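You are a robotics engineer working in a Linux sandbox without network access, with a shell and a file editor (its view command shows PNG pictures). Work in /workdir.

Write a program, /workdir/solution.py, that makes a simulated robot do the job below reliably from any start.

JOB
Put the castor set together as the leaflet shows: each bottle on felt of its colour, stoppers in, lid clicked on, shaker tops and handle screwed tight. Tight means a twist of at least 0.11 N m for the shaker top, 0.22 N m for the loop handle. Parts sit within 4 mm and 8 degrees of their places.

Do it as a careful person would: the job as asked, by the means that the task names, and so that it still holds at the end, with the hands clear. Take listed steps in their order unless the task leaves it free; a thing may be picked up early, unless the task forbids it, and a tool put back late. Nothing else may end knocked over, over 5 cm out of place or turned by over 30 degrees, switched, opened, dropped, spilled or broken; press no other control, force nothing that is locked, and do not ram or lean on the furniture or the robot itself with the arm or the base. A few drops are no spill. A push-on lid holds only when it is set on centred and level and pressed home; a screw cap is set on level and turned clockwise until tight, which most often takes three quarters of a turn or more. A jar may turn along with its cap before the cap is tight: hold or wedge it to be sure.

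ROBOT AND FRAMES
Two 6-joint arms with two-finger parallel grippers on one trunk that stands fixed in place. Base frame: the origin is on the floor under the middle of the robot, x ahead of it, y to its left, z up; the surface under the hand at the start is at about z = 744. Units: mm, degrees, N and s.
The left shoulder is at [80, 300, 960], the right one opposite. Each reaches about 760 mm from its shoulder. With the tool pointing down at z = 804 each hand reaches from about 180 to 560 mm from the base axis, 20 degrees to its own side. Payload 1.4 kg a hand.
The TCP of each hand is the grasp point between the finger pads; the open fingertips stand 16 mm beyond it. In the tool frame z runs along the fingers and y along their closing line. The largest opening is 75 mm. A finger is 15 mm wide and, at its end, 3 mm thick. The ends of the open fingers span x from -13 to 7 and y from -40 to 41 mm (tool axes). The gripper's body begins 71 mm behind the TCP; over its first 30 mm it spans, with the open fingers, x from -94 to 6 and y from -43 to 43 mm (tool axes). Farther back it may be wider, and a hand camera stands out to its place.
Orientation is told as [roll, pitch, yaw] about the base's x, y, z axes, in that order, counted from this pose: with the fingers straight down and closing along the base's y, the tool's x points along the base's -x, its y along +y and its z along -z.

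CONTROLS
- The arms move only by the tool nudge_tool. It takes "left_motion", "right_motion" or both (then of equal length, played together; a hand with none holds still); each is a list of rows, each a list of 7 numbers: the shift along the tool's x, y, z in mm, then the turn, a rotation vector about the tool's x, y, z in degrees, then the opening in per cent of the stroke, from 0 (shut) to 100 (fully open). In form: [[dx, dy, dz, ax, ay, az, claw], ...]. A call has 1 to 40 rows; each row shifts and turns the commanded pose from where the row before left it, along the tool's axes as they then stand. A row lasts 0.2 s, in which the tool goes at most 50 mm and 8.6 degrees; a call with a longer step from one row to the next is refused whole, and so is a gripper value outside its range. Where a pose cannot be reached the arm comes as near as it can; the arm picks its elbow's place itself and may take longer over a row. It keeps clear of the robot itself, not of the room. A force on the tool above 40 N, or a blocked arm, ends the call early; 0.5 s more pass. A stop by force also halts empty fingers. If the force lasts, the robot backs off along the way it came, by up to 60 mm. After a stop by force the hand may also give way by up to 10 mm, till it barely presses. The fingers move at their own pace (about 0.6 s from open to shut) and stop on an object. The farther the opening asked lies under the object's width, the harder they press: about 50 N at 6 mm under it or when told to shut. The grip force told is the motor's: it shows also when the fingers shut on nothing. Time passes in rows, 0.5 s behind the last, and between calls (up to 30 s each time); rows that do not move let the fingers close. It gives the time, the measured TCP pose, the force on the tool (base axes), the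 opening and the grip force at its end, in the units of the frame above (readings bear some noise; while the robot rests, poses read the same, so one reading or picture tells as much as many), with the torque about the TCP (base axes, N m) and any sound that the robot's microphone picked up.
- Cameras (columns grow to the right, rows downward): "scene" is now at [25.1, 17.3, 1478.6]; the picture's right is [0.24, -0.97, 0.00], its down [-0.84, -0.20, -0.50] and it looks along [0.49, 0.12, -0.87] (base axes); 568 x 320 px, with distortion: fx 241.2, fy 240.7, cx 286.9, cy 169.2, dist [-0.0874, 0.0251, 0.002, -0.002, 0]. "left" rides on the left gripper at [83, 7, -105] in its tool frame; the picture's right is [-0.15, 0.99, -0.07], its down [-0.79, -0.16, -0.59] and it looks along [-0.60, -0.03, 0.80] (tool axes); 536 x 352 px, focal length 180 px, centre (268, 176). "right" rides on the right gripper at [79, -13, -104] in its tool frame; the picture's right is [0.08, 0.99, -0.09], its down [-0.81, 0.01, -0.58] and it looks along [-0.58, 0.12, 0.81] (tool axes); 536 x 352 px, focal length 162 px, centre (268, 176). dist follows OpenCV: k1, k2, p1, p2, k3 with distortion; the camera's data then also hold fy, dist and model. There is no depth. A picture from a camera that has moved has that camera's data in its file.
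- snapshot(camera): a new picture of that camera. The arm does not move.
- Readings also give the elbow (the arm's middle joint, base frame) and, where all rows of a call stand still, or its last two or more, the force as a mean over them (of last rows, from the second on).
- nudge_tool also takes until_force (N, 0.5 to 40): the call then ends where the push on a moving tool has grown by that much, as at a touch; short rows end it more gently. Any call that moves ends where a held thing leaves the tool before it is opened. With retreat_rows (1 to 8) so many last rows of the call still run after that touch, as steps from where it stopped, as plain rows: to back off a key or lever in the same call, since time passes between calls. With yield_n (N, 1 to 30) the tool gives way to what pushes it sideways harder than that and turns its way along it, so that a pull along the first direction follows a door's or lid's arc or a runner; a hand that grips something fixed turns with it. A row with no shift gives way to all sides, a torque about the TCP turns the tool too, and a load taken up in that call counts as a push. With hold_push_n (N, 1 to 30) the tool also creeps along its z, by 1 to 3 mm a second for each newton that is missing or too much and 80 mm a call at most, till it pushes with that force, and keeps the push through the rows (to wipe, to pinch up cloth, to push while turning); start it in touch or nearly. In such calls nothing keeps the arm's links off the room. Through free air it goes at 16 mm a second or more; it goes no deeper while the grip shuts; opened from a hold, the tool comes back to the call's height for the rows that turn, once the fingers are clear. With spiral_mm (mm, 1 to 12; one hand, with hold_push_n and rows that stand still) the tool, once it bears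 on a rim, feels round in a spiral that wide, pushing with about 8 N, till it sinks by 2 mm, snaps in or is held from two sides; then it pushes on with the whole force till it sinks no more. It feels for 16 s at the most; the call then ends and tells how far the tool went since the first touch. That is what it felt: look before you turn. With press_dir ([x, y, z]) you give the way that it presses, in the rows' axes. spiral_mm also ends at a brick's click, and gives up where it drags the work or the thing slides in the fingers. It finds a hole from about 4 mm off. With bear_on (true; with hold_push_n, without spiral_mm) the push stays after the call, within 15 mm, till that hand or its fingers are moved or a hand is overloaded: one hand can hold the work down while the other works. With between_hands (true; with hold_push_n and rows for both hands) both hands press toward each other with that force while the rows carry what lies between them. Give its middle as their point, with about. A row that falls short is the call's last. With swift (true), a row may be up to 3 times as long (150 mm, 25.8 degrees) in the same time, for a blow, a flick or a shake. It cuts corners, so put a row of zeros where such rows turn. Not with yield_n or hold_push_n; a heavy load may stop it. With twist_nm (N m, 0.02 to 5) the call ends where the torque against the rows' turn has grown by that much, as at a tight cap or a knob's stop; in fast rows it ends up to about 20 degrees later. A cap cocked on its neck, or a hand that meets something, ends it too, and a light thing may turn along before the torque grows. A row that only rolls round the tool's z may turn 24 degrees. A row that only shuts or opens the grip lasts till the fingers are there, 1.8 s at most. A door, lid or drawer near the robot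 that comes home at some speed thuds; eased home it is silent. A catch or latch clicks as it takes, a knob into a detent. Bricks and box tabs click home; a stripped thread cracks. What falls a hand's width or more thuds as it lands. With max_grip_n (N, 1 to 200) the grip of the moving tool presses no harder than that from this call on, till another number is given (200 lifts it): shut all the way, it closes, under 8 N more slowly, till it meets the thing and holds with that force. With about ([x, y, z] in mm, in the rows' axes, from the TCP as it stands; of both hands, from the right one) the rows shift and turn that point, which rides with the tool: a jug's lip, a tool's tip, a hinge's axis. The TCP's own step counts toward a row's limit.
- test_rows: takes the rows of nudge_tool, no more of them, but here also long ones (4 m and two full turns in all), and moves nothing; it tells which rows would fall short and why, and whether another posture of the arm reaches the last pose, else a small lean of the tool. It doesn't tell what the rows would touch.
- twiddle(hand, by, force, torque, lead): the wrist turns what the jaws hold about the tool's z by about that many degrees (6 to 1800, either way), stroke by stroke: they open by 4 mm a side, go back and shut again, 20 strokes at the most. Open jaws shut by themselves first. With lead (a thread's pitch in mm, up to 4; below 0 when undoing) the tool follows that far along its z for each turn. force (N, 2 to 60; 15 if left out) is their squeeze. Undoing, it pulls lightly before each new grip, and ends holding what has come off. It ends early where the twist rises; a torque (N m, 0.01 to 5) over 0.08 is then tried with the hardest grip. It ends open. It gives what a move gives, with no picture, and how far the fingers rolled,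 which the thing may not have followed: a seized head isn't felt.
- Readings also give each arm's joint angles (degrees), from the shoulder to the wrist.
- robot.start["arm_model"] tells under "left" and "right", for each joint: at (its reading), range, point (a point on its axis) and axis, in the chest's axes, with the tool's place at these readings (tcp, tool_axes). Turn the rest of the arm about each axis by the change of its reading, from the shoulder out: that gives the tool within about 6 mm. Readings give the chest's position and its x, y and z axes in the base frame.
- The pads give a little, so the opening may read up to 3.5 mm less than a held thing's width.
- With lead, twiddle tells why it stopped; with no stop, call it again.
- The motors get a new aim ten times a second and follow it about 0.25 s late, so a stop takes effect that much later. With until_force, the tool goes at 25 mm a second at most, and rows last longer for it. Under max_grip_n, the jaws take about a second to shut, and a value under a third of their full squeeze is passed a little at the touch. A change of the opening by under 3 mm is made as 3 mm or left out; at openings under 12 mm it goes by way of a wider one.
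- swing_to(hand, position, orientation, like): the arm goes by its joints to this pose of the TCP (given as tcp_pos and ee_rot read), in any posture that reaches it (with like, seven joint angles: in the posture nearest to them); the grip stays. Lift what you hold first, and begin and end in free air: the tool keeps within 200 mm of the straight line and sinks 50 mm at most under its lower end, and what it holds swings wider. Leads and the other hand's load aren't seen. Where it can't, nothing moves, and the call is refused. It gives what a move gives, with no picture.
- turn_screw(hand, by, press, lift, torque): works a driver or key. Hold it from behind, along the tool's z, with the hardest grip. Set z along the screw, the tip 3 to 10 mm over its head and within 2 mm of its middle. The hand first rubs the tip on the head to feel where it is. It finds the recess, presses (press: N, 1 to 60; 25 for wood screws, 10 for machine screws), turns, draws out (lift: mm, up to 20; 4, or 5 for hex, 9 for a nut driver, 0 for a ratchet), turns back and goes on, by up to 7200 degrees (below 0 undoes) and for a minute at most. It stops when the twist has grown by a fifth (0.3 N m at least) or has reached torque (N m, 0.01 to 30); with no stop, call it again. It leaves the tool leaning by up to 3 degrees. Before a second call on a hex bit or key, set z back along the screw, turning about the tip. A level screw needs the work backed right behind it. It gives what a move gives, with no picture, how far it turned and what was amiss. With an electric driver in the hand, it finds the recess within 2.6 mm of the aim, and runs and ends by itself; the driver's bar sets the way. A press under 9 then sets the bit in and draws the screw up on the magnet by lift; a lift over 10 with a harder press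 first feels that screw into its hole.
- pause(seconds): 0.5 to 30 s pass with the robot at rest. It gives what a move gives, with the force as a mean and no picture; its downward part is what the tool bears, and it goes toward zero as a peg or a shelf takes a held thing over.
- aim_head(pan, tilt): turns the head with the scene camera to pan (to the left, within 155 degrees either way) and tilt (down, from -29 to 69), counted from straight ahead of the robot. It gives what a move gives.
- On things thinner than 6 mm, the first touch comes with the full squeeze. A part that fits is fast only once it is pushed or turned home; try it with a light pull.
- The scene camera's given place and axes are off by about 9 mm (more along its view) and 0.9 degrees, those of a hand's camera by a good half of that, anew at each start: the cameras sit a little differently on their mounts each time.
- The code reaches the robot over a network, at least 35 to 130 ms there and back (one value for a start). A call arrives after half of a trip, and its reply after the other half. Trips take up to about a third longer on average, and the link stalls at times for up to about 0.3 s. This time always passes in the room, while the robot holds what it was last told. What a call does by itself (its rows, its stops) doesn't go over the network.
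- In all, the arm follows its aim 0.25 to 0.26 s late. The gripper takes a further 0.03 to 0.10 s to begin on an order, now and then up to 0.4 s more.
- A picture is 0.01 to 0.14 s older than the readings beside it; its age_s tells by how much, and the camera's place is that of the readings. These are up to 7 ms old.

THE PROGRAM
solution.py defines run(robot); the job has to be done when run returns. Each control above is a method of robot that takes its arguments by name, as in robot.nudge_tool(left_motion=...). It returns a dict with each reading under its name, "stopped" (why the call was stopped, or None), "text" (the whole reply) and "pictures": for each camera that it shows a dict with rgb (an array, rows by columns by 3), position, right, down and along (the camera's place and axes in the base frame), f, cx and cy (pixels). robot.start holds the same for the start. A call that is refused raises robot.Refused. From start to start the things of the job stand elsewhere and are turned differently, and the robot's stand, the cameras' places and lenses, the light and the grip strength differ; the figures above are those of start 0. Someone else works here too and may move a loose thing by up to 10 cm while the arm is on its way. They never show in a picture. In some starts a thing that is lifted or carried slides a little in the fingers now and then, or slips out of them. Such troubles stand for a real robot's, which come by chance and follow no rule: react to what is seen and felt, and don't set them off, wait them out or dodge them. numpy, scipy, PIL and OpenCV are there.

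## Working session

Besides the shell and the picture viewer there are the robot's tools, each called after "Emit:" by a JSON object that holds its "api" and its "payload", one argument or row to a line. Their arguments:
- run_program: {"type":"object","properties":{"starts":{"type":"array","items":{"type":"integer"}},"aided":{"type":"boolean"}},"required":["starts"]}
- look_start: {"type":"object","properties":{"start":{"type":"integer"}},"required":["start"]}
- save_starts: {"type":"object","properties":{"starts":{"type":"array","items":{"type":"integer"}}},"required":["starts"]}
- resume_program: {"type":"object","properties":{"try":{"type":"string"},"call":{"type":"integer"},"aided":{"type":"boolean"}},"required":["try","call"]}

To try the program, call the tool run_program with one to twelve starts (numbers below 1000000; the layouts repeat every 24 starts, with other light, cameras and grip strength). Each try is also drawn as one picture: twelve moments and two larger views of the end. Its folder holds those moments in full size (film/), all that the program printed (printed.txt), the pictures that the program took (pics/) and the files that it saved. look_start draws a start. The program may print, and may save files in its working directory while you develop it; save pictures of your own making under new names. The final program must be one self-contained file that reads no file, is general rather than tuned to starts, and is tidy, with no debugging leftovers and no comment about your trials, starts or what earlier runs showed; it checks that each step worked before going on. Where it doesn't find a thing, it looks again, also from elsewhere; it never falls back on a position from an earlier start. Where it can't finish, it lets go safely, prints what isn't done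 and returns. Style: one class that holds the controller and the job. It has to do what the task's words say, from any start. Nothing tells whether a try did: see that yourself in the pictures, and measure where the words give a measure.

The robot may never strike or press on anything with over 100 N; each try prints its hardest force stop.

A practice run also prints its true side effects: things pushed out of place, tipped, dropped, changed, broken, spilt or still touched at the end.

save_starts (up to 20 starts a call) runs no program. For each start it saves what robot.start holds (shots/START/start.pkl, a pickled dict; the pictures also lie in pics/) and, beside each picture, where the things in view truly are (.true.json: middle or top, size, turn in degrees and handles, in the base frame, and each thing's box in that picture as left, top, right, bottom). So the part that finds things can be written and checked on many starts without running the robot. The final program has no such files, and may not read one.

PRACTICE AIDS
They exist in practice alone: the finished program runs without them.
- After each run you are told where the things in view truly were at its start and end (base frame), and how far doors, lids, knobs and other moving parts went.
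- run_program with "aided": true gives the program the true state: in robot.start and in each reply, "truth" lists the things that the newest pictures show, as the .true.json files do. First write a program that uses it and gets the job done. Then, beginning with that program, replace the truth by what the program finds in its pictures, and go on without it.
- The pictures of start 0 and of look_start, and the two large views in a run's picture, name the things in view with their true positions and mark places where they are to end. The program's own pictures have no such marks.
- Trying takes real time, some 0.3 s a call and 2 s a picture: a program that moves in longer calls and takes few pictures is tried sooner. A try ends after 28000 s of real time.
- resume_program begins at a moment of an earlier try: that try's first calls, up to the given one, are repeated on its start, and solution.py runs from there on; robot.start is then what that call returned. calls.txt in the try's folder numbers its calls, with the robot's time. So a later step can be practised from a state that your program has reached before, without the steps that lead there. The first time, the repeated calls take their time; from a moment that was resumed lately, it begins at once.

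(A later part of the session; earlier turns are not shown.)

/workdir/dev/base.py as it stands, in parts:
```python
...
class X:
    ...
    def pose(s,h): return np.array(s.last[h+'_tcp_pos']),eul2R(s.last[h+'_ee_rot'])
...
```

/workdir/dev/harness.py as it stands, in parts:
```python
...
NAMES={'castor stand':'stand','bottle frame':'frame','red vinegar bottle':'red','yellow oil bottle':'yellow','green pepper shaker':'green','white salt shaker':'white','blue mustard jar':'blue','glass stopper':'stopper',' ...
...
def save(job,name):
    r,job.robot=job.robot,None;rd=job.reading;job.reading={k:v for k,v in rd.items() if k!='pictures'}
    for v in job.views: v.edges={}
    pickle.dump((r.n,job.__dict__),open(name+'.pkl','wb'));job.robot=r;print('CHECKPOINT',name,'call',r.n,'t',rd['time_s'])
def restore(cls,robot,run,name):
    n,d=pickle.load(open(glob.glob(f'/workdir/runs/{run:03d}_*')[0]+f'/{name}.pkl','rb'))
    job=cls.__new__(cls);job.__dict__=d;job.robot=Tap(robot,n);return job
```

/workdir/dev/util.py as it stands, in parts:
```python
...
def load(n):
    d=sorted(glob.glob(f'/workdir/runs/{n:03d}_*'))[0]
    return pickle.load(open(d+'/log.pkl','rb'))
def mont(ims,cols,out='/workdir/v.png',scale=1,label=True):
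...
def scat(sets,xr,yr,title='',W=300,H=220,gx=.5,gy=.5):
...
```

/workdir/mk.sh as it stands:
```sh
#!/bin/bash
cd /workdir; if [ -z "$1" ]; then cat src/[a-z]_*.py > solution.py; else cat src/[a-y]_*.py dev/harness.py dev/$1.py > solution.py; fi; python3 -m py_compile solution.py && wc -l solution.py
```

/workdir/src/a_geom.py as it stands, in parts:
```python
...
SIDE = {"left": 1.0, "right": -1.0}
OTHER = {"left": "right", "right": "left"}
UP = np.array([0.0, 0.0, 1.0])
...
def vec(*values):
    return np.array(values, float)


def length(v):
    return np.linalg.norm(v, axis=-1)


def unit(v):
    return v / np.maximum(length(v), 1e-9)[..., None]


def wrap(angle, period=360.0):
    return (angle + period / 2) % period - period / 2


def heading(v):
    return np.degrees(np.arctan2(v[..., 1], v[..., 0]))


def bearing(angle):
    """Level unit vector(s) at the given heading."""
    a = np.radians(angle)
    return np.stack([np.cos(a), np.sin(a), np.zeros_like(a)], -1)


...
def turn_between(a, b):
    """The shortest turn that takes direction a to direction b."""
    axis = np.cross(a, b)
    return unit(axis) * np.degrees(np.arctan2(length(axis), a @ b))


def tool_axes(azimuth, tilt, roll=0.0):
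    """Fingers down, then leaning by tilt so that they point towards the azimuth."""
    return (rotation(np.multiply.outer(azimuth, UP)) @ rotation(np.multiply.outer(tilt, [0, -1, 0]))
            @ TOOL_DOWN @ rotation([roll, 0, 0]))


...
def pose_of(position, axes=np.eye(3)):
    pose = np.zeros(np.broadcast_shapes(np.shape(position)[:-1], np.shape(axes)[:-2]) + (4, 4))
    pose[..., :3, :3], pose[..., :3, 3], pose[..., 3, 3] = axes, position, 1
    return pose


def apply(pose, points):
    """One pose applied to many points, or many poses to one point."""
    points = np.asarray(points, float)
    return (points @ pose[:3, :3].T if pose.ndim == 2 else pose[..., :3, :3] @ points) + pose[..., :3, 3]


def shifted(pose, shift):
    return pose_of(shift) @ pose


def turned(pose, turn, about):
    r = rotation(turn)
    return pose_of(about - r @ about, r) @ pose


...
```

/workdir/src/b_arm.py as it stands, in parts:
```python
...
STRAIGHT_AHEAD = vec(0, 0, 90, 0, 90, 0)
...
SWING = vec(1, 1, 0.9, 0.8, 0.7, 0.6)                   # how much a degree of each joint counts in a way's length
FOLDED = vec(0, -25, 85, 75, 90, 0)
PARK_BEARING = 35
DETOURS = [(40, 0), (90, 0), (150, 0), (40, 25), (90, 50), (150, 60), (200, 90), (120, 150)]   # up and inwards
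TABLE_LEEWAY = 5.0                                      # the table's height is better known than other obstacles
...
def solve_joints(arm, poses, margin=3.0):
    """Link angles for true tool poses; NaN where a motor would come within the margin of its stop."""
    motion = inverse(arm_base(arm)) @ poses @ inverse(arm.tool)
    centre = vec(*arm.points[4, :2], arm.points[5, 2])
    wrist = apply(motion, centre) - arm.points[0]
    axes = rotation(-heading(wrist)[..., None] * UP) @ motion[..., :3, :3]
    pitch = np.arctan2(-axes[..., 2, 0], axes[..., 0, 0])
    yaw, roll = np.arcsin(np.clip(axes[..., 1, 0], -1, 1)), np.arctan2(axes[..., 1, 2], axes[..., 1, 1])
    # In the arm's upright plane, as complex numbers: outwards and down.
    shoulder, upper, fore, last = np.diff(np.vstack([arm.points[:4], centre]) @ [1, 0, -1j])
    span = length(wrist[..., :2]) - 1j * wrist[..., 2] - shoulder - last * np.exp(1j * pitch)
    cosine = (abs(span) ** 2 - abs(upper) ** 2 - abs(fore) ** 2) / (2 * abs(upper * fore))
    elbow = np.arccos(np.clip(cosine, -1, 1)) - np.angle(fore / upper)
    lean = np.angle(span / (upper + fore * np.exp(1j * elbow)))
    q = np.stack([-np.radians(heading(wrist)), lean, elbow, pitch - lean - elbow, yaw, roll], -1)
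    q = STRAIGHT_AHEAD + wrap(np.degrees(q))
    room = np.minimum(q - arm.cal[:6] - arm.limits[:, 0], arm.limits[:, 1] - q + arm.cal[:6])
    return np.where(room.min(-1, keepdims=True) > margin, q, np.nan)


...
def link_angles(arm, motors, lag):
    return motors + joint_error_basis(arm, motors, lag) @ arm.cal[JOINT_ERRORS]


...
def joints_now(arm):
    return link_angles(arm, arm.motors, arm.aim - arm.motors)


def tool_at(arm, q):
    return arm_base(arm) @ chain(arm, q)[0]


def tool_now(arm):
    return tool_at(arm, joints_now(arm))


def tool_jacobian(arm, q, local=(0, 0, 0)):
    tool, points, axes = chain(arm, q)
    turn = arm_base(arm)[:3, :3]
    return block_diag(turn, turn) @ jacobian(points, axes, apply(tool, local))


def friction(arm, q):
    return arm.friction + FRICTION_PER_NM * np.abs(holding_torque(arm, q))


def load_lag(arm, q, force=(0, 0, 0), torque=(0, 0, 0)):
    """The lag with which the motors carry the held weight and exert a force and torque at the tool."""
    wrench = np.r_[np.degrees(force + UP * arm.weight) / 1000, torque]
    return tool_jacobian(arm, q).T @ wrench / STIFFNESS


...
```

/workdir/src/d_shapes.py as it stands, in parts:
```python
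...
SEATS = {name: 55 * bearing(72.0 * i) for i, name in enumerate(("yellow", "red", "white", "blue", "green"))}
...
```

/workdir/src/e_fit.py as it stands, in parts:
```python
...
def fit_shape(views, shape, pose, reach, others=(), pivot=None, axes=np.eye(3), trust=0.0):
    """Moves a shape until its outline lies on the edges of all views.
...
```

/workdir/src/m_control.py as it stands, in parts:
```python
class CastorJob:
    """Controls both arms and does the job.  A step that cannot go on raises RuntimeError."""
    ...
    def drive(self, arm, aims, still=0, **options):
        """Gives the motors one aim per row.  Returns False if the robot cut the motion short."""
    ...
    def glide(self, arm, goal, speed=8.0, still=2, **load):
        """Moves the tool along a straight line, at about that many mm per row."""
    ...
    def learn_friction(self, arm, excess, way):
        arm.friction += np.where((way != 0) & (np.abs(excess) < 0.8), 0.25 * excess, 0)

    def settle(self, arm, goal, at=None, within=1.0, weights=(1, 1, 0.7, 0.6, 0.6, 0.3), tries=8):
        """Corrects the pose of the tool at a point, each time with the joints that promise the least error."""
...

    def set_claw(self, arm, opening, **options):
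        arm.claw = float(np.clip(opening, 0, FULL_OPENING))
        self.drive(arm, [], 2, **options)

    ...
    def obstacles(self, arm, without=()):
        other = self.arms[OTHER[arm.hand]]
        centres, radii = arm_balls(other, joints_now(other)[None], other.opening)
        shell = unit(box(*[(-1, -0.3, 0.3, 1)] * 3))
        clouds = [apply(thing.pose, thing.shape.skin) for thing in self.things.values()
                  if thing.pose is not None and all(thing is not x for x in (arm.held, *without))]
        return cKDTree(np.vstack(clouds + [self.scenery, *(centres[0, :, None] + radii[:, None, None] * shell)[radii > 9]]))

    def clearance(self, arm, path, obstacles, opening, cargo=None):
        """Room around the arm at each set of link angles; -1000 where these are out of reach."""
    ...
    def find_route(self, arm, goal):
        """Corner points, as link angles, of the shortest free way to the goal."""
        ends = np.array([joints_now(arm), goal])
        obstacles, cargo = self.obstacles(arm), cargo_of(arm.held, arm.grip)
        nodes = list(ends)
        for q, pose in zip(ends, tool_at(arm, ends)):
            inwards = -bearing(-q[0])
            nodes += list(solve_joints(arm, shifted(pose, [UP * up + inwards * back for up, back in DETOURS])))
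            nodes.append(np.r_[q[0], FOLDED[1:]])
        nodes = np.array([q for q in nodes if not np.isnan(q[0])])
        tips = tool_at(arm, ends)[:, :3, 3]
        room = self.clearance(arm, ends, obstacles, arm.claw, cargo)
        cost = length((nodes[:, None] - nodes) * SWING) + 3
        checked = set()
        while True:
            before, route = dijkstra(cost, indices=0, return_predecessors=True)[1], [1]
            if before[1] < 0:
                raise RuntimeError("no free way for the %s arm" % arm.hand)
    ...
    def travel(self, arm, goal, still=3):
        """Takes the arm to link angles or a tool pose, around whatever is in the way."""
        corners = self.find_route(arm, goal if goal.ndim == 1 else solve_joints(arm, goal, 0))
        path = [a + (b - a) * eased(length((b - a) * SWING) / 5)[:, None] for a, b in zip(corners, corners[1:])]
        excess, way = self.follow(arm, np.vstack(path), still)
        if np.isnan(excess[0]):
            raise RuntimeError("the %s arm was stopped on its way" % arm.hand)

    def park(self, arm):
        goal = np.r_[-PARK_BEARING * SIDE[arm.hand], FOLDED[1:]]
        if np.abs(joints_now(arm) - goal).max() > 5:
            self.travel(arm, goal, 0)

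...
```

```bash
cd /workdir && head -62 runs/011_start0/printed.txt | cut -c1-230; sed -n '1,12p;95,100p' runs/011_start0/calls.txt | cut -c1-120; cd dev;  OPENBLAS_NUM_THREADS=1 python3 -c "
from lib import *
st=pickle.load(open('/workdir/shots/0/start.pkl','rb'))
j=CastorJob(Record(start=st));print(j.arms['right'].axes,j.arms['right'].limits.T)"
```

```text
[ 247.9  432.7 1175.6]
[ 244.1 -163.  1173. ]
94.04999899864197
[ 99  74 131 110 152 120 124 123  36  41 109  99 135 131  63  48 239 217  81  77  49  57  57  22 105 128 176  31 184 159 155 185 117  67 109  34 132  80  37  26  87  46 111  27  50]
stand 20 [0.9 2.7 2.3 0.  0.  0.5 0. ] 0.57
frame 18 [ 0.4  7.5  0.7  0.   0.  -0.1  0. ] 0.59
red 17 [1.1 1.8 2.  0.  0.  0.  0. ] 0.37
yellow 20 [-0.2  1.9  2.5  0.   0.   0.   0. ] 0.35
green 14 [0.3 1.9 2.9 0.  0.  0.  0. ] 0.37
white 18 [0.2 2.1 3.4 0.  0.  0.  0. ] 0.73
blue 9 [3.6 3.7 2.5 0.  0.  0.  0. ] 0.41
stopper 2 [0. 0. 0. 0. 0. 0. 0.] 0.0
stopper 13 [1.6 2.5 0.3 0.  0.  0.  0. ] 0.32
top 17 [1.1 2.1 1.6 0.  0.  0.  0. ] 0.54
top 16 [1.7 2.3 1.8 0.  0.  0.  0. ] 0.43
lid 21 [1.  2.  1.4 0.  0.  0.  0. ] 0.56
[-0.2 -0.1 -0.1] [1.  0.4 0.4]
[-0.   0.4 -0.2  2.4 -1.3  0.1  0.1  0.1  0.   0.3  0.3  0.3  0.2  0.1  0.1  0.2  0.1  0.   0.6 -1.4  2.7  0.  -0.3  0.   9.8  0.3 -4.5  0.4 -1.6  0.4]
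[ -0.    0.4   0.6  -4.8  -1.6  -1.8   0.1   0.    0.    0.3   0.4   0.3   0.1   0.1   0.1   0.1   0.1   0.1  -3.6   3.3   5.1   0.    0.2  -0.1 -15.6  -1.9   0.6   0.   -1.5  -0.3]
CHECKPOINT cal call 93 t 147.8
settle [  1.5 -32.    3.7  -0.1  -0.5   0.6] [ 0.3  0.2 -0.2 -0.2  0.   1. ] 9 [0.45, 1.24, 0.57, 1.32, 0.95, 0.89]
settle [  2.1 -32.1   6.   -0.2  -1.    0.9] [-0.5  0.2  0.  -0.1  0.  -0.3] 4 [0.37, 1.22, 0.49, 1.3, 0.85, 0.82]
settle [  4.2 -47.2   0.9  -0.6  -1.1   0.1] [-0.3 -0.2  0.8 -0.2  0.   0.1] 2 [0.3, 1.27, 0.49, 1.37, 0.7, 0.74]
settle [ -1.5 -52.1  -0.4  -0.9   0.   -0.1] [ 0.1 -0.1 -0.4  0.6 -0.4 -0.4] 8 [0.29, 1.32, 0.6, 1.31, 0.65, 0.78]
settle [  2.1 -37.2   6.    0.   -1.   -0.6] [-0.4  0.2 -0.6  0.4 -0.1 -0. ] 7 [0.37, 1.29, 0.51, 1.38, 0.76, 0.86]
settle [ -2.  -56.6  -0.5  -0.3   0.4   0.8] [ 0.4  0.2  0.3  0.5 -0.  -0.2] 2 [0.45, 1.26, 0.49, 1.28, 0.88, 0.77]
25 [-2.  50.6 18. ] [-0.2 -1.1 -0.3  0.2  0.  -0.5] [-1.  1. -1. -1.  1. -1.] [-6.6, 0.0, 1.5]
20 [ 5.  50.6 22.1] [ 0.2  0.1 -0.8  0.1 -0.1  0.1] [ 1. -1. -1. -1.  1.  1.] [1.5, -1.0, -2.6]
17 [ 2.7 35.3 16.3] [ 0.9 -0.4  0.5  0.1 -2.7  1. ] [ 1.  1.  1. -1.  1.  1.] [-0.1, -2.9, 4.4]
14 [ 3.  38.8 15.9] [ 0.8  0.  -0.4  0.1 -2.   0.8] [ 1.  1. -1. -1.  1.  1.] [-6.3, -3.0, 5.3]
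11 [ 3.6 23.7 16.1] [ 1.5  0.3 -0.5  0.5 -4.9  1.7] [ 1.  1. -1. -1.  1.  1.] [-4.9, -5.6, 6.1]
8 [ 3.4 23.5 16.6] [ 1.7  0.8  0.5  1.  -4.5  1.9] [ 1.  1.  1. -1.  1.  1.] [-0.7, -4.4, 8.0]
(0, 0, -3) [-1.1, -0.3, 4.0] [0.0, -0.06, -0.06] d [ 0.  -1.2 -0.9] [-0.1  0.  -0.2] lag [0.03, 0.75, 0.47, 0.07, -0.38, 0.02] tau [-0.19, -1.41, -0.42, 0.28, 0.13, 0.03]
(0, 0, -6) [3.0, 0.4, 2.0] [-0.02, -0.08, -0.07] d [ 0.6  0.  -1. ] [-0.1 -0.1  0.1] lag [0.41, -0.71, 0.87, 1.54, -1.47, -0.55] tau [0.11, -1.47, -1.6, -0.77, 0.01, 0.09]
(0, 0, -10) [0.6, -1.0, 3.0] [-0.09, -0.08, 0.01] d [ 0.6 -1.4 -0.9] [-0.1 -0.1 -0.1] lag [0.05, 0.43, 0.62, 1.45, -1.78, 1.11] tau [-0.4, -1.37, -0.88, -0.16, 0.31, -0.07]
(0, 0, -15) [5.5, -0.5, 9.3] [0.01, -0.03, 0.06] d [ 0.7  0.  -0.2] [-0.1 -0.4  0.2] lag [0.4, 2.18, 2.97, 1.74, -2.22, 1.23] tau [-0.12, -4.79, -3.91, -1.18, 0.25, -0.11]
(0, 0, -20) [-2.8, 0.9, 25.6] [-0.03, -0.14, 0.02] d [2.  1.  1.3] [-0.2  0.8  0.3] lag [-0.62, 7.57, 3.9, -0.58, -2.67, 1.32] tau [0.37, -9.61, -3.97, 1.18, 0.31, -0.1]
(0, 0, -25) [2.7, 0.7, 21.7] [-0.06, -0.05, 0.05] d [-0.4  0.4  0. ] [-0.1 -0.2  0.2] lag [-0.54, 5.19, 4.36, -1.06, -3.03, 1.43] tau [0.35, -9.07, -5.24, -0.26, 0.32, -0.12]
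(0, 0, -30) [-3.0, 1.3, 34.4] [0.0, -0.26, -0.01] d [-1.4  0.6 -1.5] [-0.1  1.1  0.2] lag [-0.56, 10.36, 4.77, -0.07, -3.4, 1.54] tau [0.5, -12.95, -5.48, 1.43, 0.36, -0.08]
(0, 0, -20) [3.4, 0.9, 16.1] [-0.01, -0.02, 0.0] d [1.6 0.5 0.8] [ 0.3 -0.6  0.1] lag [-0.41, 3.76, 3.75, -0.85, -2.27, 1.33] tau [0.39, -7.03, -4.45, -0.55, 0.13, -0.03]
(5, 0, -20) [-8.0, -0.4, 24.4] [0.11, -0.09, 0.07] d [ 0.   0.5 -0.1] [0.3 0.8 0.1] lag [0.5, 6.84, 2.02, -7.02, -0.46, 1.32] tau [-0.13, -8.08, -1.8, 2.39, 0.33, -0.2]
(-5, 0, -20) [7.8, -0.6, 15.8] [0.08, -0.1, 0.07] d [-0.8  0.5  0. ] [-0.1 -0.2 -0. ] lag [0.34, 4.54, 4.75, 6.05, -0.86, 1.09] tau [-0.14, -7.81, -6.04, -1.63, 0.32, -0.14]
(0, 5, -20) [-2.3, -4.1, 25.2] [-0.05, -0.16, -0.05] d [2.3 0.6 1.3] [-0.1  0.8 -0. ] lag [0.97, 7.54, 3.91, -0.74, -7.42, 0.83] tau [-1.75, -9.55, -4.05, 1.06, 1.14, -0.24]
(0, -5, -20) [4.5, 5.7, 15.6] [0.04, -0.03, -0.13] d [1.6 0.8 0.9] [ 0.3 -0.6 -0. ] lag [-1.96, 3.82, 3.71, -0.62, 2.47, -1.66] tau [2.26, -7.09, -4.82, -0.87, -0.69, 0.32]
(0, 0, -10) [-3.6, 1.1, 14.2] [0.06, -0.13, -0.05] d [ 0.5  1.2 -0.3] [0.3 0.3 0.1] lag [-0.01, 4.93, 1.21, 0.77, 0.37, -0.54] tau [0.38, -4.99, -1.53, 1.04, -0.0, 0.04]
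(0, 0, -2) [6.9, 0.6, -0.3] [0.06, 0.09, 0.01] d [-0.   0.2 -1.2] [ 0.3 -0.2 -0. ] lag [0.03, -1.75, 0.94, -0.94, 1.06, 0.05] tau [0.3, -1.19, -2.46, -1.6, -0.15, 0.03]
settle [   2.3 -152.4    5.7    1.3   -0.2  120.5] [ 0.2  0.1  0.4 -0.3  1.3  1.6] 13 [0.47, 1.14, 0.42, 1.05, 0.96, 0.94]
settle [  -0.8 -160.1   -4.2   -1.1   -0.6  120.7] [ 0.5  1.1  0.3 -0.4  1.6  0.8] 14 [0.57, 0.83, 0.53, 1.2, 0.85, 0.93]
settle [   1.2 -164.2    3.     0.5   -0.3  121. ] [-0.1 -0.3 -0.7 -0.3  1.2  1.4] 14 [0.54, 0.73, 0.51, 1.05, 1.01, 0.9]
settle [  -0.2 -156.8    1.4    0.1   -0.3  120.6] [-0.2 -0.6  0.5 -0.1  1.   0.8] 13 [0.5, 0.61, 0.47, 0.92, 0.93, 0.79]
settle [   2.2 -148.6   -8.4   -2.    -0.3  120.7] [ 0.1  0.6 -0.3 -0.6  1.2  1.7] 13 [0.51, 0.59, 0.51, 0.98, 0.73, 0.82]
settle [   0.6 -136.8    0.7    0.8   -0.3  118.9] [ 0.1 -0.1 -0.1 -0.2  0.8  1.4] 8 [0.43, 0.51, 0.38, 0.96, 0.79, 0.75]
25 [  4.1 151.8  25.9] [ 0.3  0.3 -0.3 -0.9  0.  -0. ] [ 1.  1.  1. -1. -1.  1.] [-1.7, -2.2, 3.4]
20 [  2.9 145.6  21.2] [ 0.4 -0.1 -0.3 -0.3 -1.7  0.1] [ 1.  1. -1.  1.  1.  1.] [-2.1, -2.8, 1.4]
17 [  1.6 147.6  17.7] [ 0.4  0.1  0.1 -0.1 -1.   0. ] [ 1.  1. -1.  1.  1.  1.] [-3.1, -3.3, 0.6]
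14 [  3.3 143.   16.3] [ 0.5  0.1 -0.  -0.2 -2.2  0.2] [ 1.  1. -1.  1.  1.  1.] [-4.2, -3.0, 2.7]
11 [  4.8 137.2  16.2] [ 0.7  0.2 -0.5 -1.  -3.6  0.1] [ 1.  1. -1.  1.  1.  1.] [-3.4, -4.6, 4.2]
8 [  6.7 129.7  16.3] [ 1.2  0.6 -0.4 -0.9 -4.9  0.7] [ 1.  1. -1.  1.  1.  1.] [-3.6, -6.5, 5.2]
(0, 0, -3) [0.6, 0.2, 2.4] [-0.03, 0.03, 0.0] d [ 0.3 -0.7 -0.3] [ 0.  -0.1 -0.4] lag [0.04, 0.67, 0.45, 0.2, -0.79, -0.21] tau [0.04, -0.88, -0.65, -0.11, 0.13, -0.0]
(0, 0, -6) [2.6, -0.7, 1.9] [0.02, -0.02, -0.05] d [ 0.3 -0.2 -0.2] [-0.1 -0.2 -0.2] lag [0.43, 0.06, 0.8, 0.53, -1.66, -0.93] tau [-0.42, -1.12, -1.32, -0.57, 0.3, 0.14]
(0, 0, -10) [1.2, -1.2, 5.8] [-0.1, 0.0, -0.04] d [ 0.2 -1.5  0.1] [-0.1 -0.  -0.4] lag [0.09, 2.44, 1.42, 1.7, -3.61, -0.85] tau [-0.51, -2.04, -1.33, -0.14, 0.62, 0.02]
(0, 0, -15) [1.4, -1.2, 12.3] [0.01, -0.05, -0.04] d [0.3 0.  0.5] [-0.1 -0.1 -0.1] lag [0.41, 3.74, 2.11, 0.04, -4.9, -0.84] tau [-0.53, -4.3, -2.63, -0.24, 0.84, 0.04]
1 3.2 s nudge_tool
2 6.3 s nudge_tool
3 6.4 s snapshot
4 9.6 s nudge_tool
5 9.6 s snapshot
6 12.8 s nudge_tool
7 12.8 s snapshot
8 15.2 s nudge_tool
9 15.2 s snapshot
10 17.2 s nudge_tool
11 17.2 s snapshot
12 19.6 s nudge_tool
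95 164.9 s nudge_tool
96 167.1 s nudge_tool
97 168.8 s nudge_tool
98 170.2 s nudge_tool
99 171.6 s nudge_tool
100 172.9 s nudge_tool
[[ 0.  0.  1.]
 [ 0.  1.  0.]
 [ 0.  1.  0.]
 [ 0.  1.  0.]
 [-0.  0. -1.]
 [ 1.  0. -0.]] [[-148.  -88.   24.  -88.    2. -118.]
 [ 173.  118.  175.   88.  178.  118.]]
```

```bash
cd /workdir && python3 - <<'E'
b=open('src/b_arm.py').read()
b=b.replace('''    q = np.stack([-np.radians(heading(wrist)), lean, elbow, pitch - lean - elbow, yaw, roll], -1)
    q = STRAIGHT_AHEAD + wrap(np.degrees(q))''','''    q = np.stack([np.radians(heading(wrist)), lean, elbow, pitch - lean - elbow, yaw, roll], -1)
    q = STRAIGHT_AHEAD + wrap(np.degrees(q)) * np.sign(arm.axes.sum(1))''').replace('np.arctan2(axes[..., 1, 2], axes[..., 1, 1])','np.arctan2(-axes[..., 1, 2], axes[..., 1, 1])')
b=b.replace('FOLDED = vec(0, -25, 85, 75, 90, 0)\nPARK_BEARING = 35\n','PARKED = vec(-35, -25, 85, 75, 90, 0)\n')
open('src/b_arm.py','w').write(b)
m=open('src/m_control.py').read()
m=m.replace('inwards = -bearing(-q[0])','inwards = -bearing(q[0] * arm.axes[0, 2])').replace('FOLDED[1:]])\n        nodes','PARKED[1:]])\n        nodes')
m=m.replace('''        goal = np.r_[-PARK_BEARING * SIDE[arm.hand], FOLDED[1:]]
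        if np.abs(joints_now(arm) - goal).max() > 5:
            self.travel(arm, goal, 0)''','''        if np.abs(joints_now(arm) - PARKED).max() > 5:
            self.travel(arm, PARKED, 0)''')
m=m.replace('''    def set_claw(self''','''    def bear(self, arm, force=0.0, q=None, still=2):
        """Presses down with a force without moving; with none, the arm rests on its friction."""
        q = joints_now(arm) if q is None else q
        lag = load_lag(arm, q, -UP * force)
        arm.drag = np.zeros(6)
        self.drive(arm, np.linspace(arm.aim, 2 * q - link_angles(arm, q, lag) + lag, 2 + int(force / 8))[1:], still)

    def dip(self, arm, depth, push=1.2):
        """Lowers the tool by the shoulder alone, which keeps it on its line.  Returns False at a touch."""
        level, q = tool_now(arm)[2, 3] - depth, joints_now(arm)
        free = friction(arm, q)[1] + load_lag(arm, q)[1]
        drop = -tool_jacobian(arm, q)[2, 1]
        for extra in (0, 0.3 * push, 0.6 * push, push):
            rest = tool_now(arm)[2, 3] - level
            if rest < 0.7:
                return True
            aim = arm.motors + load_lag(arm, q) + 0.5 * arm.drag
            aim[1] = arm.motors[1] + free + rest / drop + extra
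            self.drive(arm, [aim], 1)
        return tool_now(arm)[2, 3] - level < 0.7

    def set_claw(self''')
open('src/m_control.py','w').write(m)
E
cat > src/g_parts.py <<'E'
# ---------------------------------------------------------------- how the parts are handled

PAD = vec(-2, 0, 9)                                       # middle of the finger pads' ends, in the tool's frame
TILTS, AZIMUTHS = np.meshgrid(np.arange(-10.0, 61, 10), np.arange(-150.0, 151, 15), indexing="ij")
# The height of the fingertips over the part's foot, and the part's width there.
GRIPS = {"stand": (50, 8), "frame": (14, 24), "bottle": (87, 20), "shaker": (73, 24), "jar": (66, 30),
         "stopper": (23, 22), "top": (3.5, 31), "lid": (3.5, 38)}


def grasp_poses(kind, foot, scale):
    """Tool poses, by tilt and azimuth, that take an upright part."""
    axes, tilt = tool_axes(AZIMUTHS, TILTS), np.radians(TILTS)
    height = GRIPS[kind][0] * scale + 7 * np.cos(tilt) + 8 * np.abs(np.sin(tilt))
    return pose_of(foot + height[..., None] * UP - axes @ PAD, axes)


E
cat > src/n_hand.py <<'E'
    # ------------------------------------------------------------ taking and setting down

    def rate_poses(self, arm, poses, opening, rise, without=()):
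        """The cost of coming down on each of the tool poses; infinite where that is not possible."""
        paths = solve_joints(arm, np.array([shifted(poses, UP * h) for h in (0, rise / 2, rise)]), 5)
        paths[:, np.isnan(paths).any((0, -1))] = np.nan
        room = self.clearance(arm, paths, self.obstacles(arm, without), opening).min(0)
        spare = np.minimum(paths - arm.cal[:6] - arm.limits[:, 0], arm.limits[:, 1] - paths + arm.cal[:6]).min((0, -1))
        cost = 40 / np.clip(room, 1, 16) + 10 / np.minimum(spare, 20) + np.abs(paths[0, ..., 5]) / 120
        return np.where(room > 2, cost, np.inf)

    def plan_carry(self, thing, foot, rise):
        """The best arm and tool poses to take a part and bring it to a place, or None."""
        opening = GRIPS[thing.kind][1] * self.scale
        takes, puts = (grasp_poses(thing.kind, at, self.scale) for at in (thing.pose[:3, 3], foot))
        plans = []
        for arm in self.arms.values():
            take = self.rate_poses(arm, takes, opening + 16, 45, [thing])
            put = self.rate_poses(arm, puts, opening + 10, rise, [thing])
            for i, tilt in enumerate(TILTS[:, 0]):
                plans.append(Record(arm=arm, take=takes[i, take[i].argmin()], put=puts[i, put[i].argmin()],
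                                    cost=take[i].min() + put[i].min() + ((tilt - 8) / 25) ** 2))
        plan = min(plans, key=lambda p: p.cost)
        return plan if plan.cost < np.inf else None

    def others(self, thing):
        return [x for x in self.things.values() if x is not thing and x.pose is not None
                and length(x.pose[:3, 3] - thing.pose[:3, 3]) < 160]

    def carried(self, arm):
        arm.held.pose = tool_now(arm) @ arm.grip
        return arm.held.pose

E
cat > dev/e7.py <<'E'
class Dev(CastorJob):
    def look(s,arm=None,tag=''):
        v=super().look(arm);v.tag=tag;v.poses={k:t.pose.copy() for k,t in s.things.items()};v.truth=s.robot.truth;LOG.append(v);return v
    def tr(s,t):
        c=[x for x in s.robot.truth if NAMES.get(x['name'])==t.name.rstrip('2')]
        if not c: return None
        m=apply(t.pose,[0,0,t.shape.height/2]);x=min(c,key=lambda x:length(m-x['centre']));return 'est-true',m-x['centre'],'tilt',x['tilt'],'yaw',x['yaw'],x['foot_top_z']
    def pick(s,a,t,P):
        w=GRIPS[t.kind][1]*s.scale;a.claw=w+18;s.park(s.arms[OTHER[a.hand]]);yaw=3*(t.kind in('frame','stand'))
        s.travel(a,shifted(P,UP*45));vs=[s.look(a,'hover '+t.name)]
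        f=fit_shape(vs,t.shape,t.pose,[8,8,0,0,0,yaw]);t.pose=f.pose;P=shifted(P,f.step[:3]);print(' hover fit',f.step,round(f.score,2),s.tr(t))
        s.learn_friction(a,*s.glide(a,P));e0=s.settle(a,P,tries=0);e=s.settle(a,P,within=1.8);print(' at',e0,e)
        vs=[s.look(a,'at '+t.name)];f=fit_shape(vs,t.shape,t.pose,[3,3,0,0,0,yaw]);t.pose=f.pose;print(' at fit',f.step,round(f.score,2))
        s.bear(a,still=0);T0=tool_now(a);s.set_claw(a,0);T=tool_now(a);print(' width',a.opening,w,'moved',T[:3,3]-T0[:3,3])
        g=inverse(T)@t.pose;c=apply(g,[0,0,GRIPS[t.kind][0]+8]);ax=unit(g[:3,2]);print(' off',c,ax)
        a.grip=shifted(turned(g,turn_between(ax,unit(ax*[1,0,1])),c),[0,-c[1],0]);a.held=t
        a.weight=dict(frame=1.5,bottle=1,shaker=1,jar=1,stand=5).get(t.kind,.2)
        ex,w=s.glide(a,shifted(P,UP*40));print(' lift',ex*w,s.reading[a.hand+'_wrist_force'],a.opening);s.carried(a)
        v=s.look(a,'held '+t.name);f=fit_shape([v],t.shape,t.pose,[3,3,0]);print(' held fit',f.step,round(f.score,2),s.tr(t))
    def level(s,a,P,foot,yaw=None):
        G=P@a.grip;P=turned(P,turn_between(unit(G[:3,2]),UP),G[:3,3])
        if yaw is not None: P=turned(P,UP*wrap(yaw-heading((P@a.grip)[:3,0]),72),G[:3,3])
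        return shifted(P,foot-G[:3,3])
    def insert(s,a,t,P,base,seat,depth,force,yaw=False,guide=None):
        guide=guide or base
        goal=lambda:s.level(a,P,np.r_[apply(guide.pose,seat)[:2],apply(base.pose,seat)[2]],heading(base.pose[:3,0]) if yaw else None)
        depth*=s.scale;s.travel(a,shifted(goal(),UP*(depth+25)));s.carried(a);v=s.look(a,'over '+t.name)
        f=fit_shape([v],guide.shape,guide.pose,[4,4,0,0,0,3*(guide.kind in('stand','frame'))],[x for x in s.others(guide) if x.kind!='stand']);guide.pose=f.pose;print(' base fit',f.step,round(f.score,2),s.tr(guide))
        f=fit_shape([v],t.shape,t.pose,[3,3,0]);print(' held fit',f.step,round(f.score,2),s.tr(t))
        G=goal();foot=(G@a.grip)[:3,3];rel=lambda:(s.carried(a)[:3,3]-foot,turn_between(UP,unit(t.pose[:3,2]))[:2])
        for off in [(0,0,0),(1.5,0,0),(-1.5,0,0),(0,1.5,0),(0,-1.5,0)]:
            q=solve_joints(a,shifted(G,UP*depth+off),0);q[1]+=3/tool_jacobian(a,q)[2,1];H=tool_at(a,q)
            s.learn_friction(a,*s.glide(a,shifted(H,UP*2),5));n=s.robot.n;e=s.settle(a,H,(H@a.grip)[:3,3],.8,(1,1,.35,.5,.5,.4),12);print(' settled',e,s.robot.n-n);s.carried(a)
            s.look(a,'rim '+t.name);print('  ',s.tr(t))
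            ok=s.dip(a,rel()[0][2]-depth+3.5);print(' dip',ok,rel(),depth,s.reading[a.hand+'_wrist_force'])
            if ok: break
            s.look(a,'stuck '+t.name)
        for i in range(4):
            z=rel()[0][2];s.glide(a,shifted(G,-UP*2),4);print(' down',rel(),s.reading[a.hand+'_wrist_force'])
            if z-rel()[0][2]<1 or rel()[0][2]<1: break
        for F in force: s.bear(a,F);print(' press',F,rel(),s.reading[a.hand+'_wrist_force'])
    def release(s,a):
        t=a.held;s.carried(a);a.weight=0;s.bear(a);s.set_claw(a,a.opening+12);a.held=None;s.glide(a,shifted(tool_now(a),UP*40))
        v=s.look(a,'after '+t.name);f=fit_shape([v],t.shape,t.pose,[3,3,0,0,0,3*(t.kind in('frame','stand'))]);t.pose=f.pose;print(' after',f.step,round(f.score,2),s.tr(t))
    def carry(s,name,base,seat,depth,force,yaw=False,guide=None):
        t,base=s.things[name],s.things[base];t0=time.time();p=s.plan_carry(t,apply(base.pose,seat),depth+25)
        print(name,p.arm.hand,'cost %.1f'%p.cost,'tilt',np.degrees(np.arccos(-p.take[2,2])).round(),'az',heading(p.take[:3,1]).round()-90,heading(p.put[:3,1]).round()-90,'plan %.1f'%(time.time()-t0),'call',s.robot.n,s.reading['time_s'])
        s.pick(p.arm,t,p.take);s.insert(p.arm,t,p.put,base,seat,depth,force,yaw,guide and s.things[guide]);return p.arm
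LOG=[]
def run(robot):
    try: main(robot)
    finally:
        for v in LOG: v.edges={}
        pickle.dump(LOG,open('log.pkl','wb'))
#MAIN
def main(robot):
    s=restore(Dev,robot,11,'cal')
    s.scenery=np.vstack([s.scenery,s.W[(s.W[:,2]>s.table+15)&(s.W[:,0]>560)&(s.W[:,0]<900)]])
    for a in s.arms.values(): s.park(a)
    s.release(s.carry('frame','stand',UP*45,38,[8],True))
    for n in ('yellow','red','blue','white','green'): s.release(s.carry(n,'stand',SEATS[n]+UP*20,34,[8],guide='frame'))
    save(s,'bottles')
E
./mk.sh e7
```

```text
1059 solution.py
```

Emit:
{"api": "resume_program", "payload": {
  "try": "011_start0",
  "call": 93,
  "aided": true
}}

```text
start 0: the program crashed; ended at 322 s after 109 calls; force stops 0; side effects: castor mustard is still touched; picture: runs/012_start0/film.png
truly, at the start (base frame, mm): castor stand middle [485.0, 175.0, 788.0], turned 105.0 degrees; bottle frame middle [377.0, -186.0, 759.0], turned 10.0 degrees; red vinegar bottle middle [384.0, 407.0, 800.0], turned 62.0 degrees; yellow oil bottle middle [278.0, 338.0, 800.0], turned -9.0 degrees; green pepper shaker middle [431.0, 451.0, 792.0], turned 131.0 degrees; white salt shaker middle [252.0, 416.0, 792.0], turned 66.0 degrees; blue mustard jar middle [616.0, 405.0, 788.0], turned -3.0 degrees; glass stopper middle [642.0, -122.0, 767.0], turned 47.0 degrees; glass stopper middle [503.0, -217.0, 767.0], turned -47.0 degrees; shaker top middle [411.0, -61.0, 756.0], turned 122.0 degrees; shaker top middle [324.0, -51.0, 756.0], turned -51.0 degrees; mustard lid middle [336.0, 132.0, 761.0], turned -24.0 degrees; loop handle middle [619.0, -1.0, 755.0], turned -53.0 degrees; stopper holder middle [605.0, -198.0, 759.0], turned -52.0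 degrees
truly, at the end (base frame, mm): castor stand middle [485.0, 175.0, 788.0], turned 105.0 degrees; bottle frame middle [408.0, 182.0, 783.0], turned 51.0 degrees; red vinegar bottle middle [411.0, 184.0, 855.0], turned 14.0 degrees; yellow oil bottle middle [456.0, 236.0, 835.0], turned -39.0 degrees; green pepper shaker middle [431.0, 451.0, 792.0], turned 131.0 degrees; white salt shaker middle [252.0, 416.0, 792.0], turned 66.0 degrees; blue mustard jar middle [615.0, 407.0, 827.0], turned -1.0 degrees; glass stopper middle [642.0, -122.0, 767.0], turned 47.0 degrees; glass stopper middle [503.0, -217.0, 767.0], turned -47.0 degrees; shaker top middle [411.0, -61.0, 756.0], turned 122.0 degrees; shaker top middle [324.0, -51.0, 756.0], turned -51.0 degrees; mustard lid middle [336.0, 132.0, 761.0], turned -24.0 degrees; loop handle middle [619.0, -1.0, 755.0], turned -53.0 degrees; green glazed jar middle [792.0, 681.0, 818.0], turned -109.0 degrees; leaflet middle [786.0, 94.0, 876.0], turned -85.0 degrees
0.8, -1.7]), 'tilt', 1, 'yaw', 18.0, [822.0, 935.0])
 settled [-0.3 -0.5 -0.5 -0.4  0.2  0.4] 11
   ('est-true', array([-0.9, -0.9, -0.7]), 'tilt', 1, 'yaw', 18.0, [807.0, 920.0])
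 dip True (array([-2.1,  1. , 31.6]), array([0.6, 0.6])) 36.644444444444446 [-0.5, 1.1, -0.4]
 down (array([-0.7,  0.1, 30.6]), array([-0.2, -1.1])) [-1.1, 0.3, 22.6]
 press 8 (array([-0.4, -1.3, 31.2]), array([-0.3, -1.1])) [1.5, -0.7, 9.5]
 after [1.  0.1 0.  0.  0.  0.  0. ] 0.49 ('est-true', array([ 0.7, -1.6, -1.7]), 'tilt', 0, 'yaw', 14.0, [799.0, 911.0])
blue left cost 7.5 tilt 30.0 az 0.0 45.0 plan 0.4 call 186 299.6
 hover fit [-0.4  0.9  0.   0.   0.   0.   0. ] 0.45 ('est-true', array([2.3, 2.1, 0.3]), 'tilt', 0, 'yaw', -3.0, [744.0, 832.0])
 at [ 2.6  0.6  5.3  0.1 -0.5 -0.1] [ 0.   2.9 -0.1  0.4 -0.1  1.2]
 at fit [ 1.2 -2.9  0.   0.   0.   0.   0. ] 0.54
 width 31.9 32.33333333333333 moved [ 0.   0.4 -0. ]
 off [-2.4 -1.1 11. ] [-0.5 -0.  -0.9]
 lift [-0.   0.1 -0.1 -0.3 -0.  -0.1] [0.4, 0.0, -4.0] 31.9
 held fit [0.2 0.2 0.  0.  0.  0.  0. ] 0.61 ('est-true', array([ 3. , -0.5,  0.5]), 'tilt', 1, 'yaw', -1.0, [782.0, 871.0])
Traceback (most recent call last):
  File "solution.py", line 1048, in run
    try: main(robot)
         ~~~~^^^^^^^
  File "solution.py", line 1058, in main
    for n in ('yellow','red','blue','white','green'): s.release(s.carry(n,'stand',SEATS[n]+UP*20,34,[8],guide='frame'))
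                                                                ~~~~~~~^^^^^^^^^^^^^^^^^^^^^^^^^^^^^^^^^^^^^^^^^^^^^^^
  File "solution.py", line 1045, in carry
    s.pick(p.arm,t,p.take);s.insert(p.arm,t,p.put,base,seat,depth,force,yaw,guide and s.things[guide]);return p.arm
                           ~~~~~~~~^^^^^^^^^^^^^^^^^^^^^^^^^^^^^^^^^^^^^^^^^^^^^^^^^^^^^^^^^^^^^^^^^^^
  File "solution.py", line 1024, in insert
    depth*=s.scale;s.travel(a,shifted(goal(),UP*(depth+25)));s.carried(a);v=s.look(a,'over '+t.name)
                   ~~~~~~~~^^^^^^^^^^^^^^^^^^^^^^^^^^^^^^^^^
  File "solution.py", line 927, in travel
    corners = self.find_route(arm, goal if goal.ndim == 1 else solve_joints(arm, goal, 0))
  File "solution.py", line 911, in find_route
    raise RuntimeError("no free way for the %s arm" % arm.hand)
RuntimeError: no free way for the left arm
```

```bash
cd /workdir; sed 's/array//g' runs/012_start0/printed.txt | head -50 | cut -c1-170
```

```text
frame left cost 7.2 tilt 30.0 az -60.0 -15.0 plan 0.8 call 94 151.5
 hover fit [ 0.8  0.1  0.   0.   0.  -0.2  0. ] 0.57 ('est-true', ([-0.5,  5.3, -0.6]), 'tilt', 0, 'yaw', 10.0, [744.0, 774.0])
 at [ 1.3 -0.5  1.6 -0.1 -0.   0.1] [ 1.3 -0.5  1.6 -0.1 -0.   0.1]
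 at fit [-0.4 -0.2  0.   0.   0.  -0.1  0. ] 0.48
 width 24.2 25.866666666666667 moved [-0.4 -0.2  0.1]
 off [-3.1 -1.1  9.1] [-0.5  0.  -0.9]
 lift [-0.1 -2.1 -0.4 -1.7 -0.1  0.1] [-1.1, 0.5, -7.5] 23.9
 held fit [-1.4  1.1  0.   0.   0.   0.   0. ] 0.39 ('est-true', ([-0.5,  6.5, -0.9]), 'tilt', 2, 'yaw', 11.0, [756.0, 793.0])
 base fit [ 0.6 -0.   0.   0.   0.  -0.1  0. ] 0.51 ('est-true', ([0.4, 0.3, 1.2]), 'tilt', 0, 'yaw', 105.0, [744.0, 833.0])
 held fit [-0.5  1.9  0.   0.   0.   0.   0. ] 0.32 ('est-true', ([-4.3,  3.9,  2.3]), 'tilt', 1, 'yaw', 35.0, [842.0, 875.0])
 settled [18.5 -4.  10.4 -1.  -4.3 -0.9] 12
   ('est-true', ([-4.3,  2.8,  2.3]), 'tilt', 2, 'yaw', 36.0, [821.0, 857.0])
 dip True (([-17.6,   3.8,  33.7]), ([0.9, 3.9])) 40.955555555555556 [3.6, 0.7, -3.9]
 down (([-17.5,   3.1,  32.1]), ([-0.8,  2.9])) [-10.5, 5.0, 24.5]
 down (([-17. ,   4.4,  32. ]), ([-0.3,  2.6])) [-11.3, 6.2, 26.3]
 press 8 (([-17.3,   3.3,  33. ]), ([-0.5,  2.6])) [0.4, -1.6, 9.5]
 after [ 1.5 -5.2  0.   0.   0.   4.6  0. ] 0.07 ('est-true', ([65.2, -7.4, 57.6]), 'tilt', 17, 'yaw', 51.0, [735.0, 830.0])
yellow left cost 6.1 tilt 10.0 az 15.0 -15.0 plan 0.5 call 125 210.5
 hover fit [0.5 0.  0.  0.  0.  0.  0. ] 0.35 ('est-true', ([-0.7, -0.2, -0.1]), 'tilt', 0, 'yaw', -9.0, [744.0, 856.0])
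 at [ 0.4  2.1  1.2  0.7 -0.3 -0.1] [ 0.2  1.4  0.6  0.2 -0.3 -0. ]
 at fit [-0.2 -0.2  0.   0.   0.   0.   0. ] 0.41
 width 21.7 21.555555555555554 moved [-0.   0.1 -0.1]
 off [-2.4 -0.1  7.9] [-0.2 -0.  -1. ]
 lift [-0.2  0.2 -0.7 -0.2 -0.5 -0.1] [1.3, 0.2, -4.6] 21.7
 held fit [1.7 1.  0.  0.  0.  0.  0. ] 0.38 ('est-true', ([-0.6, -0.8,  0.4]), 'tilt', 1, 'yaw', -9.0, [781.0, 894.0])
 base fit [-6.1  1.8  0.   0.   0.  -0.8  0. ] 0.09 ('est-true', ([59.1, -5.6, 57.6]), 'tilt', 17, 'yaw', 51.0, [735.0, 830.0])
 held fit [2.  0.2 0.  0.  0.  0.  0. ] 0.48 ('est-true', ([-1.6, -0.3, -0.3]), 'tilt', 1, 'yaw', -39.0, [823.0, 936.0])
 settled [ 0.6  0.1 -0.6 -0.4 -0.1  0.1] 8
   ('est-true', ([-1.4, -2. ,  0.3]), 'tilt', 1, 'yaw', -39.0, [806.0, 918.0])
 dip True (([-3.8, -0.6, 29.8]), ([0.6, 1.1])) 36.644444444444446 [-4.7, 0.2, -1.5]
 down (([-8.1,  0.5, 12.8]), ([-0.1,  1. ])) [1.5, -1.5, 14.2]
 down (([-8. ,  0.7, 12.5]), ([0.3, 1. ])) [0.2, 0.4, 14.1]
 press 8 (([-7.7, -1.1, 13. ]), ([0.4, 0.8])) [-0.7, 1.1, 9.3]
 after [0.4 3.  0.  0.  0.  0.  0. ] 0.37 ('est-true', ([-1.1,  0.3,  0. ]), 'tilt', 0, 'yaw', -39.0, [779.0, 891.0])
red left cost 6.1 tilt 10.0 az 15.0 -30.0 plan 0.4 call 155 255.6
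 hover fit [-0.1  0.4  0.   0.   0.   0.   0. ] 0.35 ('est-true', ([ 0.2, -0.1, -0.7]), 'tilt', 0, 'yaw', 62.0, [744.0, 856.0])
 at [ 3.3  2.2  4.4  0.6 -0.7 -0.3] [0.7 0.6 1.5 0.1 0.1 1.2]
 at fit [0.5 0.4 0.  0.  0.  0.  0. ] 0.43
 width 22.0 21.555555555555554 moved [ 0.  -0.3 -0. ]
 off [-3.2  2.1  7.5] [-0.2 -0.  -1. ]
 lift [ 0.  -0.3 -0.2 -0.2 -0.1 -0.2] [0.2, -1.3, -3.5] 21.7
 held fit [0.8 1.4 0.  0.  0.  0.  0. ] 0.46 ('est-true', ([-0.1,  0.3,  0.2]), 'tilt', 1, 'yaw', 63.0, [782.0, 895.0])
 base fit [ 6.8  1.5  0.   0.   0.  10.1  0. ] 0.11 ('est-true', ([62.9, -5.1, 57.6]), 'tilt', 0, 'yaw', 51.0, [768.0, 799.0])
 held fit [ 2.2 -0.7  0.   0.   0.   0.   0. ] 0.51 ('est-true', ([-0.9, -0.8, -1.7]), 'tilt', 1, 'yaw', 18.0, [822.0, 935.0])
 settled [-0.3 -0.5 -0.5 -0.4  0.2  0.4] 11
   ('est-true', ([-0.9, -0.9, -0.7]), 'tilt', 1, 'yaw', 18.0, [807.0, 920.0])
 dip True (([-2.1,  1. , 31.6]), ([0.6, 0.6])) 36.644444444444446 [-0.5, 1.1, -0.4]
 down (([-0.7,  0.1, 30.6]), ([-0.2, -1.1])) [-1.1, 0.3, 22.6]
 press 8 (([-0.4, -1.3, 31.2]), ([-0.3, -1.1])) [1.5, -0.7, 9.5]
 after [1.  0.1 0.  0.  0.  0.  0. ] 0.49 ('est-true', ([ 0.7, -1.6, -1.7]), 'tilt', 0, 'yaw', 14.0, [799.0, 911.0])
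```

```bash
cd /workdir && cat > dev/e8.py <<'E'
def run(robot):
    s=restore(CastorJob,robot,11,'cal');rng=s.random;out=[]
    for a in s.arms.values(): s.park(a)
    a=s.arms['left']
    for ip,(p,tl) in enumerate((((430,230,930),10),((600,330,930),35))):
        s.travel(a,pose_of(p,tool_axes(0,tl)));Q=a.motors.copy();F=friction(a,Q)
        for ty in 'A'*10+'a'*8+'W'*10+'S'*24:
            m0=a.motors.copy();t=Q+rng.uniform(-.4,.4,6);d=vec(1,1,-1,1,1,1)*(-1 if ty=='a' else 1)
            if ty=='W': d[:3]=0;t[:3]=m0[:3]
            if ty=='S':
                d=np.sign(Q-m0+rng.normal(size=6)*.7);t=m0+d*rng.uniform(.1,1.3,6);s.drive(a,[m0+d*F*.7,t+d*F],2)
            else: s.drive(a,[t-d*(F+1),t-d*(F+1),t+d*(F-1),t+d*F],2)
            out.append((ip,ty,d,m0,t,a.aim.copy(),a.motors.copy()))
    pickle.dump(out,open('log.pkl','wb'))
E
./mk.sh e8
```

```text
1011 solution.py
```

Emit:
{"api": "resume_program", "payload": {
  "try": "011_start0",
  "call": 93,
  "aided": true
}}

```text
start 0: the program ran to its end; ended at 322 s after 107 calls; force stops 0; side effects: none; picture: runs/013_start0/film.png
truly, at the start (base frame, mm): castor stand middle [485.0, 175.0, 788.0], turned 105.0 degrees; bottle frame middle [377.0, -186.0, 759.0], turned 10.0 degrees; red vinegar bottle middle [384.0, 407.0, 800.0], turned 62.0 degrees; yellow oil bottle middle [278.0, 338.0, 800.0], turned -9.0 degrees; green pepper shaker middle [431.0, 451.0, 792.0], turned 131.0 degrees; white salt shaker middle [252.0, 416.0, 792.0], turned 66.0 degrees; blue mustard jar middle [616.0, 405.0, 788.0], turned -3.0 degrees; glass stopper middle [642.0, -122.0, 767.0], turned 47.0 degrees; glass stopper middle [503.0, -217.0, 767.0], turned -47.0 degrees; shaker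 top middle [411.0, -61.0, 756.0], turned 122.0 degrees; shaker top middle [324.0, -51.0, 756.0], turned -51.0 degrees; mustard lid middle [336.0, 132.0, 761.0], turned -24.0 degrees; loop handle middle [619.0, -1.0, 755.0], turned -53.0 degrees; stopper holder middle [605.0, -198.0, 759.0], turned -52.0 degrees
truly, at the end (base frame, mm): castor stand middle [485.0, 175.0, 788.0], turned 105.0 degrees; bottle frame middle [377.0, -186.0, 759.0], turned 10.0 degrees; red vinegar bottle middle [384.0, 407.0, 800.0], turned 62.0 degrees; yellow oil bottle middle [278.0, 338.0, 800.0], turned -9.0 degrees; green pepper shaker middle [431.0, 451.0, 792.0], turned 131.0 degrees; white salt shaker middle [252.0, 416.0, 792.0], turned 66.0 degrees; blue mustard jar middle [616.0, 405.0, 788.0], turned -3.0 degrees; glass stopper middle [642.0, -122.0, 767.0], turned 47.0 degrees; glass stopper middle [503.0, -217.0, 767.0], turned -47.0 degrees; shaker top middle [411.0, -61.0, 756.0], turned 122.0 degrees; shaker top middle [324.0, -51.0, 756.0], turned -51.0 degrees; mustard lid middle [336.0, 132.0, 761.0], turned -24.0 degrees; loop handle middle [619.0, -1.0, 755.0], turned -53.0 degrees; leaflet middle [786.0, 94.0, 876.0], turned -85.0 degrees; green glazed jar middle [792.0, 681.0, 818.0], turned -109.0 degrees
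```

```bash
cd /workdir/dev && export OPENBLAS_NUM_THREADS=1 && cat > a18.py <<'E'
from lib import *
o=load(13);ims=[]
for ip in (0,1):
    for ty in 'AaW':
        L=np.array([x[5]-x[6] for x in o if x[:2]==(ip,ty)]);print(ip,ty,L.mean(0),L.std(0))
    for j in range(6): ims.append(scat([([x[6][j]-o[ip*52][6][j] for x in o if x[:2]==(ip,ty)],[abs(x[5]-x[6])[j] for x in o if x[:2]==(ip,ty)]) for ty in 'AaW'],(-1,1),(0,2.5),f'j{j+1} lag vs pos',W=250,H=180))
    for j in range(6): ims.append(scat([([abs(x[5]-x[3])[j] for x in o if x[:2]==(ip,'S') and x[2][j]==d],[abs(x[5]-x[6])[j] for x in o if x[:2]==(ip,'S') and x[2][j]==d]) for d in (1,-1)],(0,3.5),(0,2.5),f'j{j+1} lag after vs before',W=250,H=180))
mont(ims,6,label=False)
E
python3 a18.py
```

```text
Traceback (most recent call last):
  File "/workdir/dev/a18.py", line 1, in <module>
    from lib import *
  File "/workdir/dev/lib.py", line 3, in <module>
    for f in sorted(glob.glob('/workdir/src/[a-y]_*.py')): exec(compile(open(f).read(),f,'exec'))
                                                                ~~~~~~~^^^^^^^^^^^^^^^^^^^^^^^^^
  File "/workdir/src/n_hand.py", line 3
    def rate_poses(self, arm, poses, opening, rise, without=()):
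IndentationError: unexpected indent
```

```bash
cd /workdir/dev && export OPENBLAS_NUM_THREADS=1 && python3 - <<'E'
l=open('lib.py').read().split('\n')
l[2]="_src=''.join(open(f).read() for f in sorted(glob.glob('/workdir/src/[a-y]_*.py')));open('/tmp/all.py','w').write(_src);exec(compile(_src,'/tmp/all.py','exec'))"
open('lib.py','w').write('\n'.join(l))
E
python3 a18.py
```

```text
0 A [ 0.45  1.32 -1.22  1.06  1.2   0.81] [0.11 0.19 0.26 0.2  0.11 0.1 ]
0 a [-0.4  -1.67  0.72 -1.07 -1.13 -0.93] [0.09 0.2  0.28 0.24 0.06 0.11]
0 W [-0.02 -0.01 -0.    1.11  1.17  0.82] [0.08 0.02 0.03 0.1  0.11 0.09]
1 A [ 0.36  1.85 -1.66  1.41  1.08  0.77] [0.06 0.17 0.33 0.31 0.13 0.12]
1 a [-0.4  -2.17  0.97 -1.32 -1.12 -0.97] [0.08 0.13 0.28 0.29 0.17 0.13]
1 W [-0.02 -0.01 -0.01  1.33  1.15  0.79] [0.05 0.03 0.03 0.21 0.11 0.09]
```

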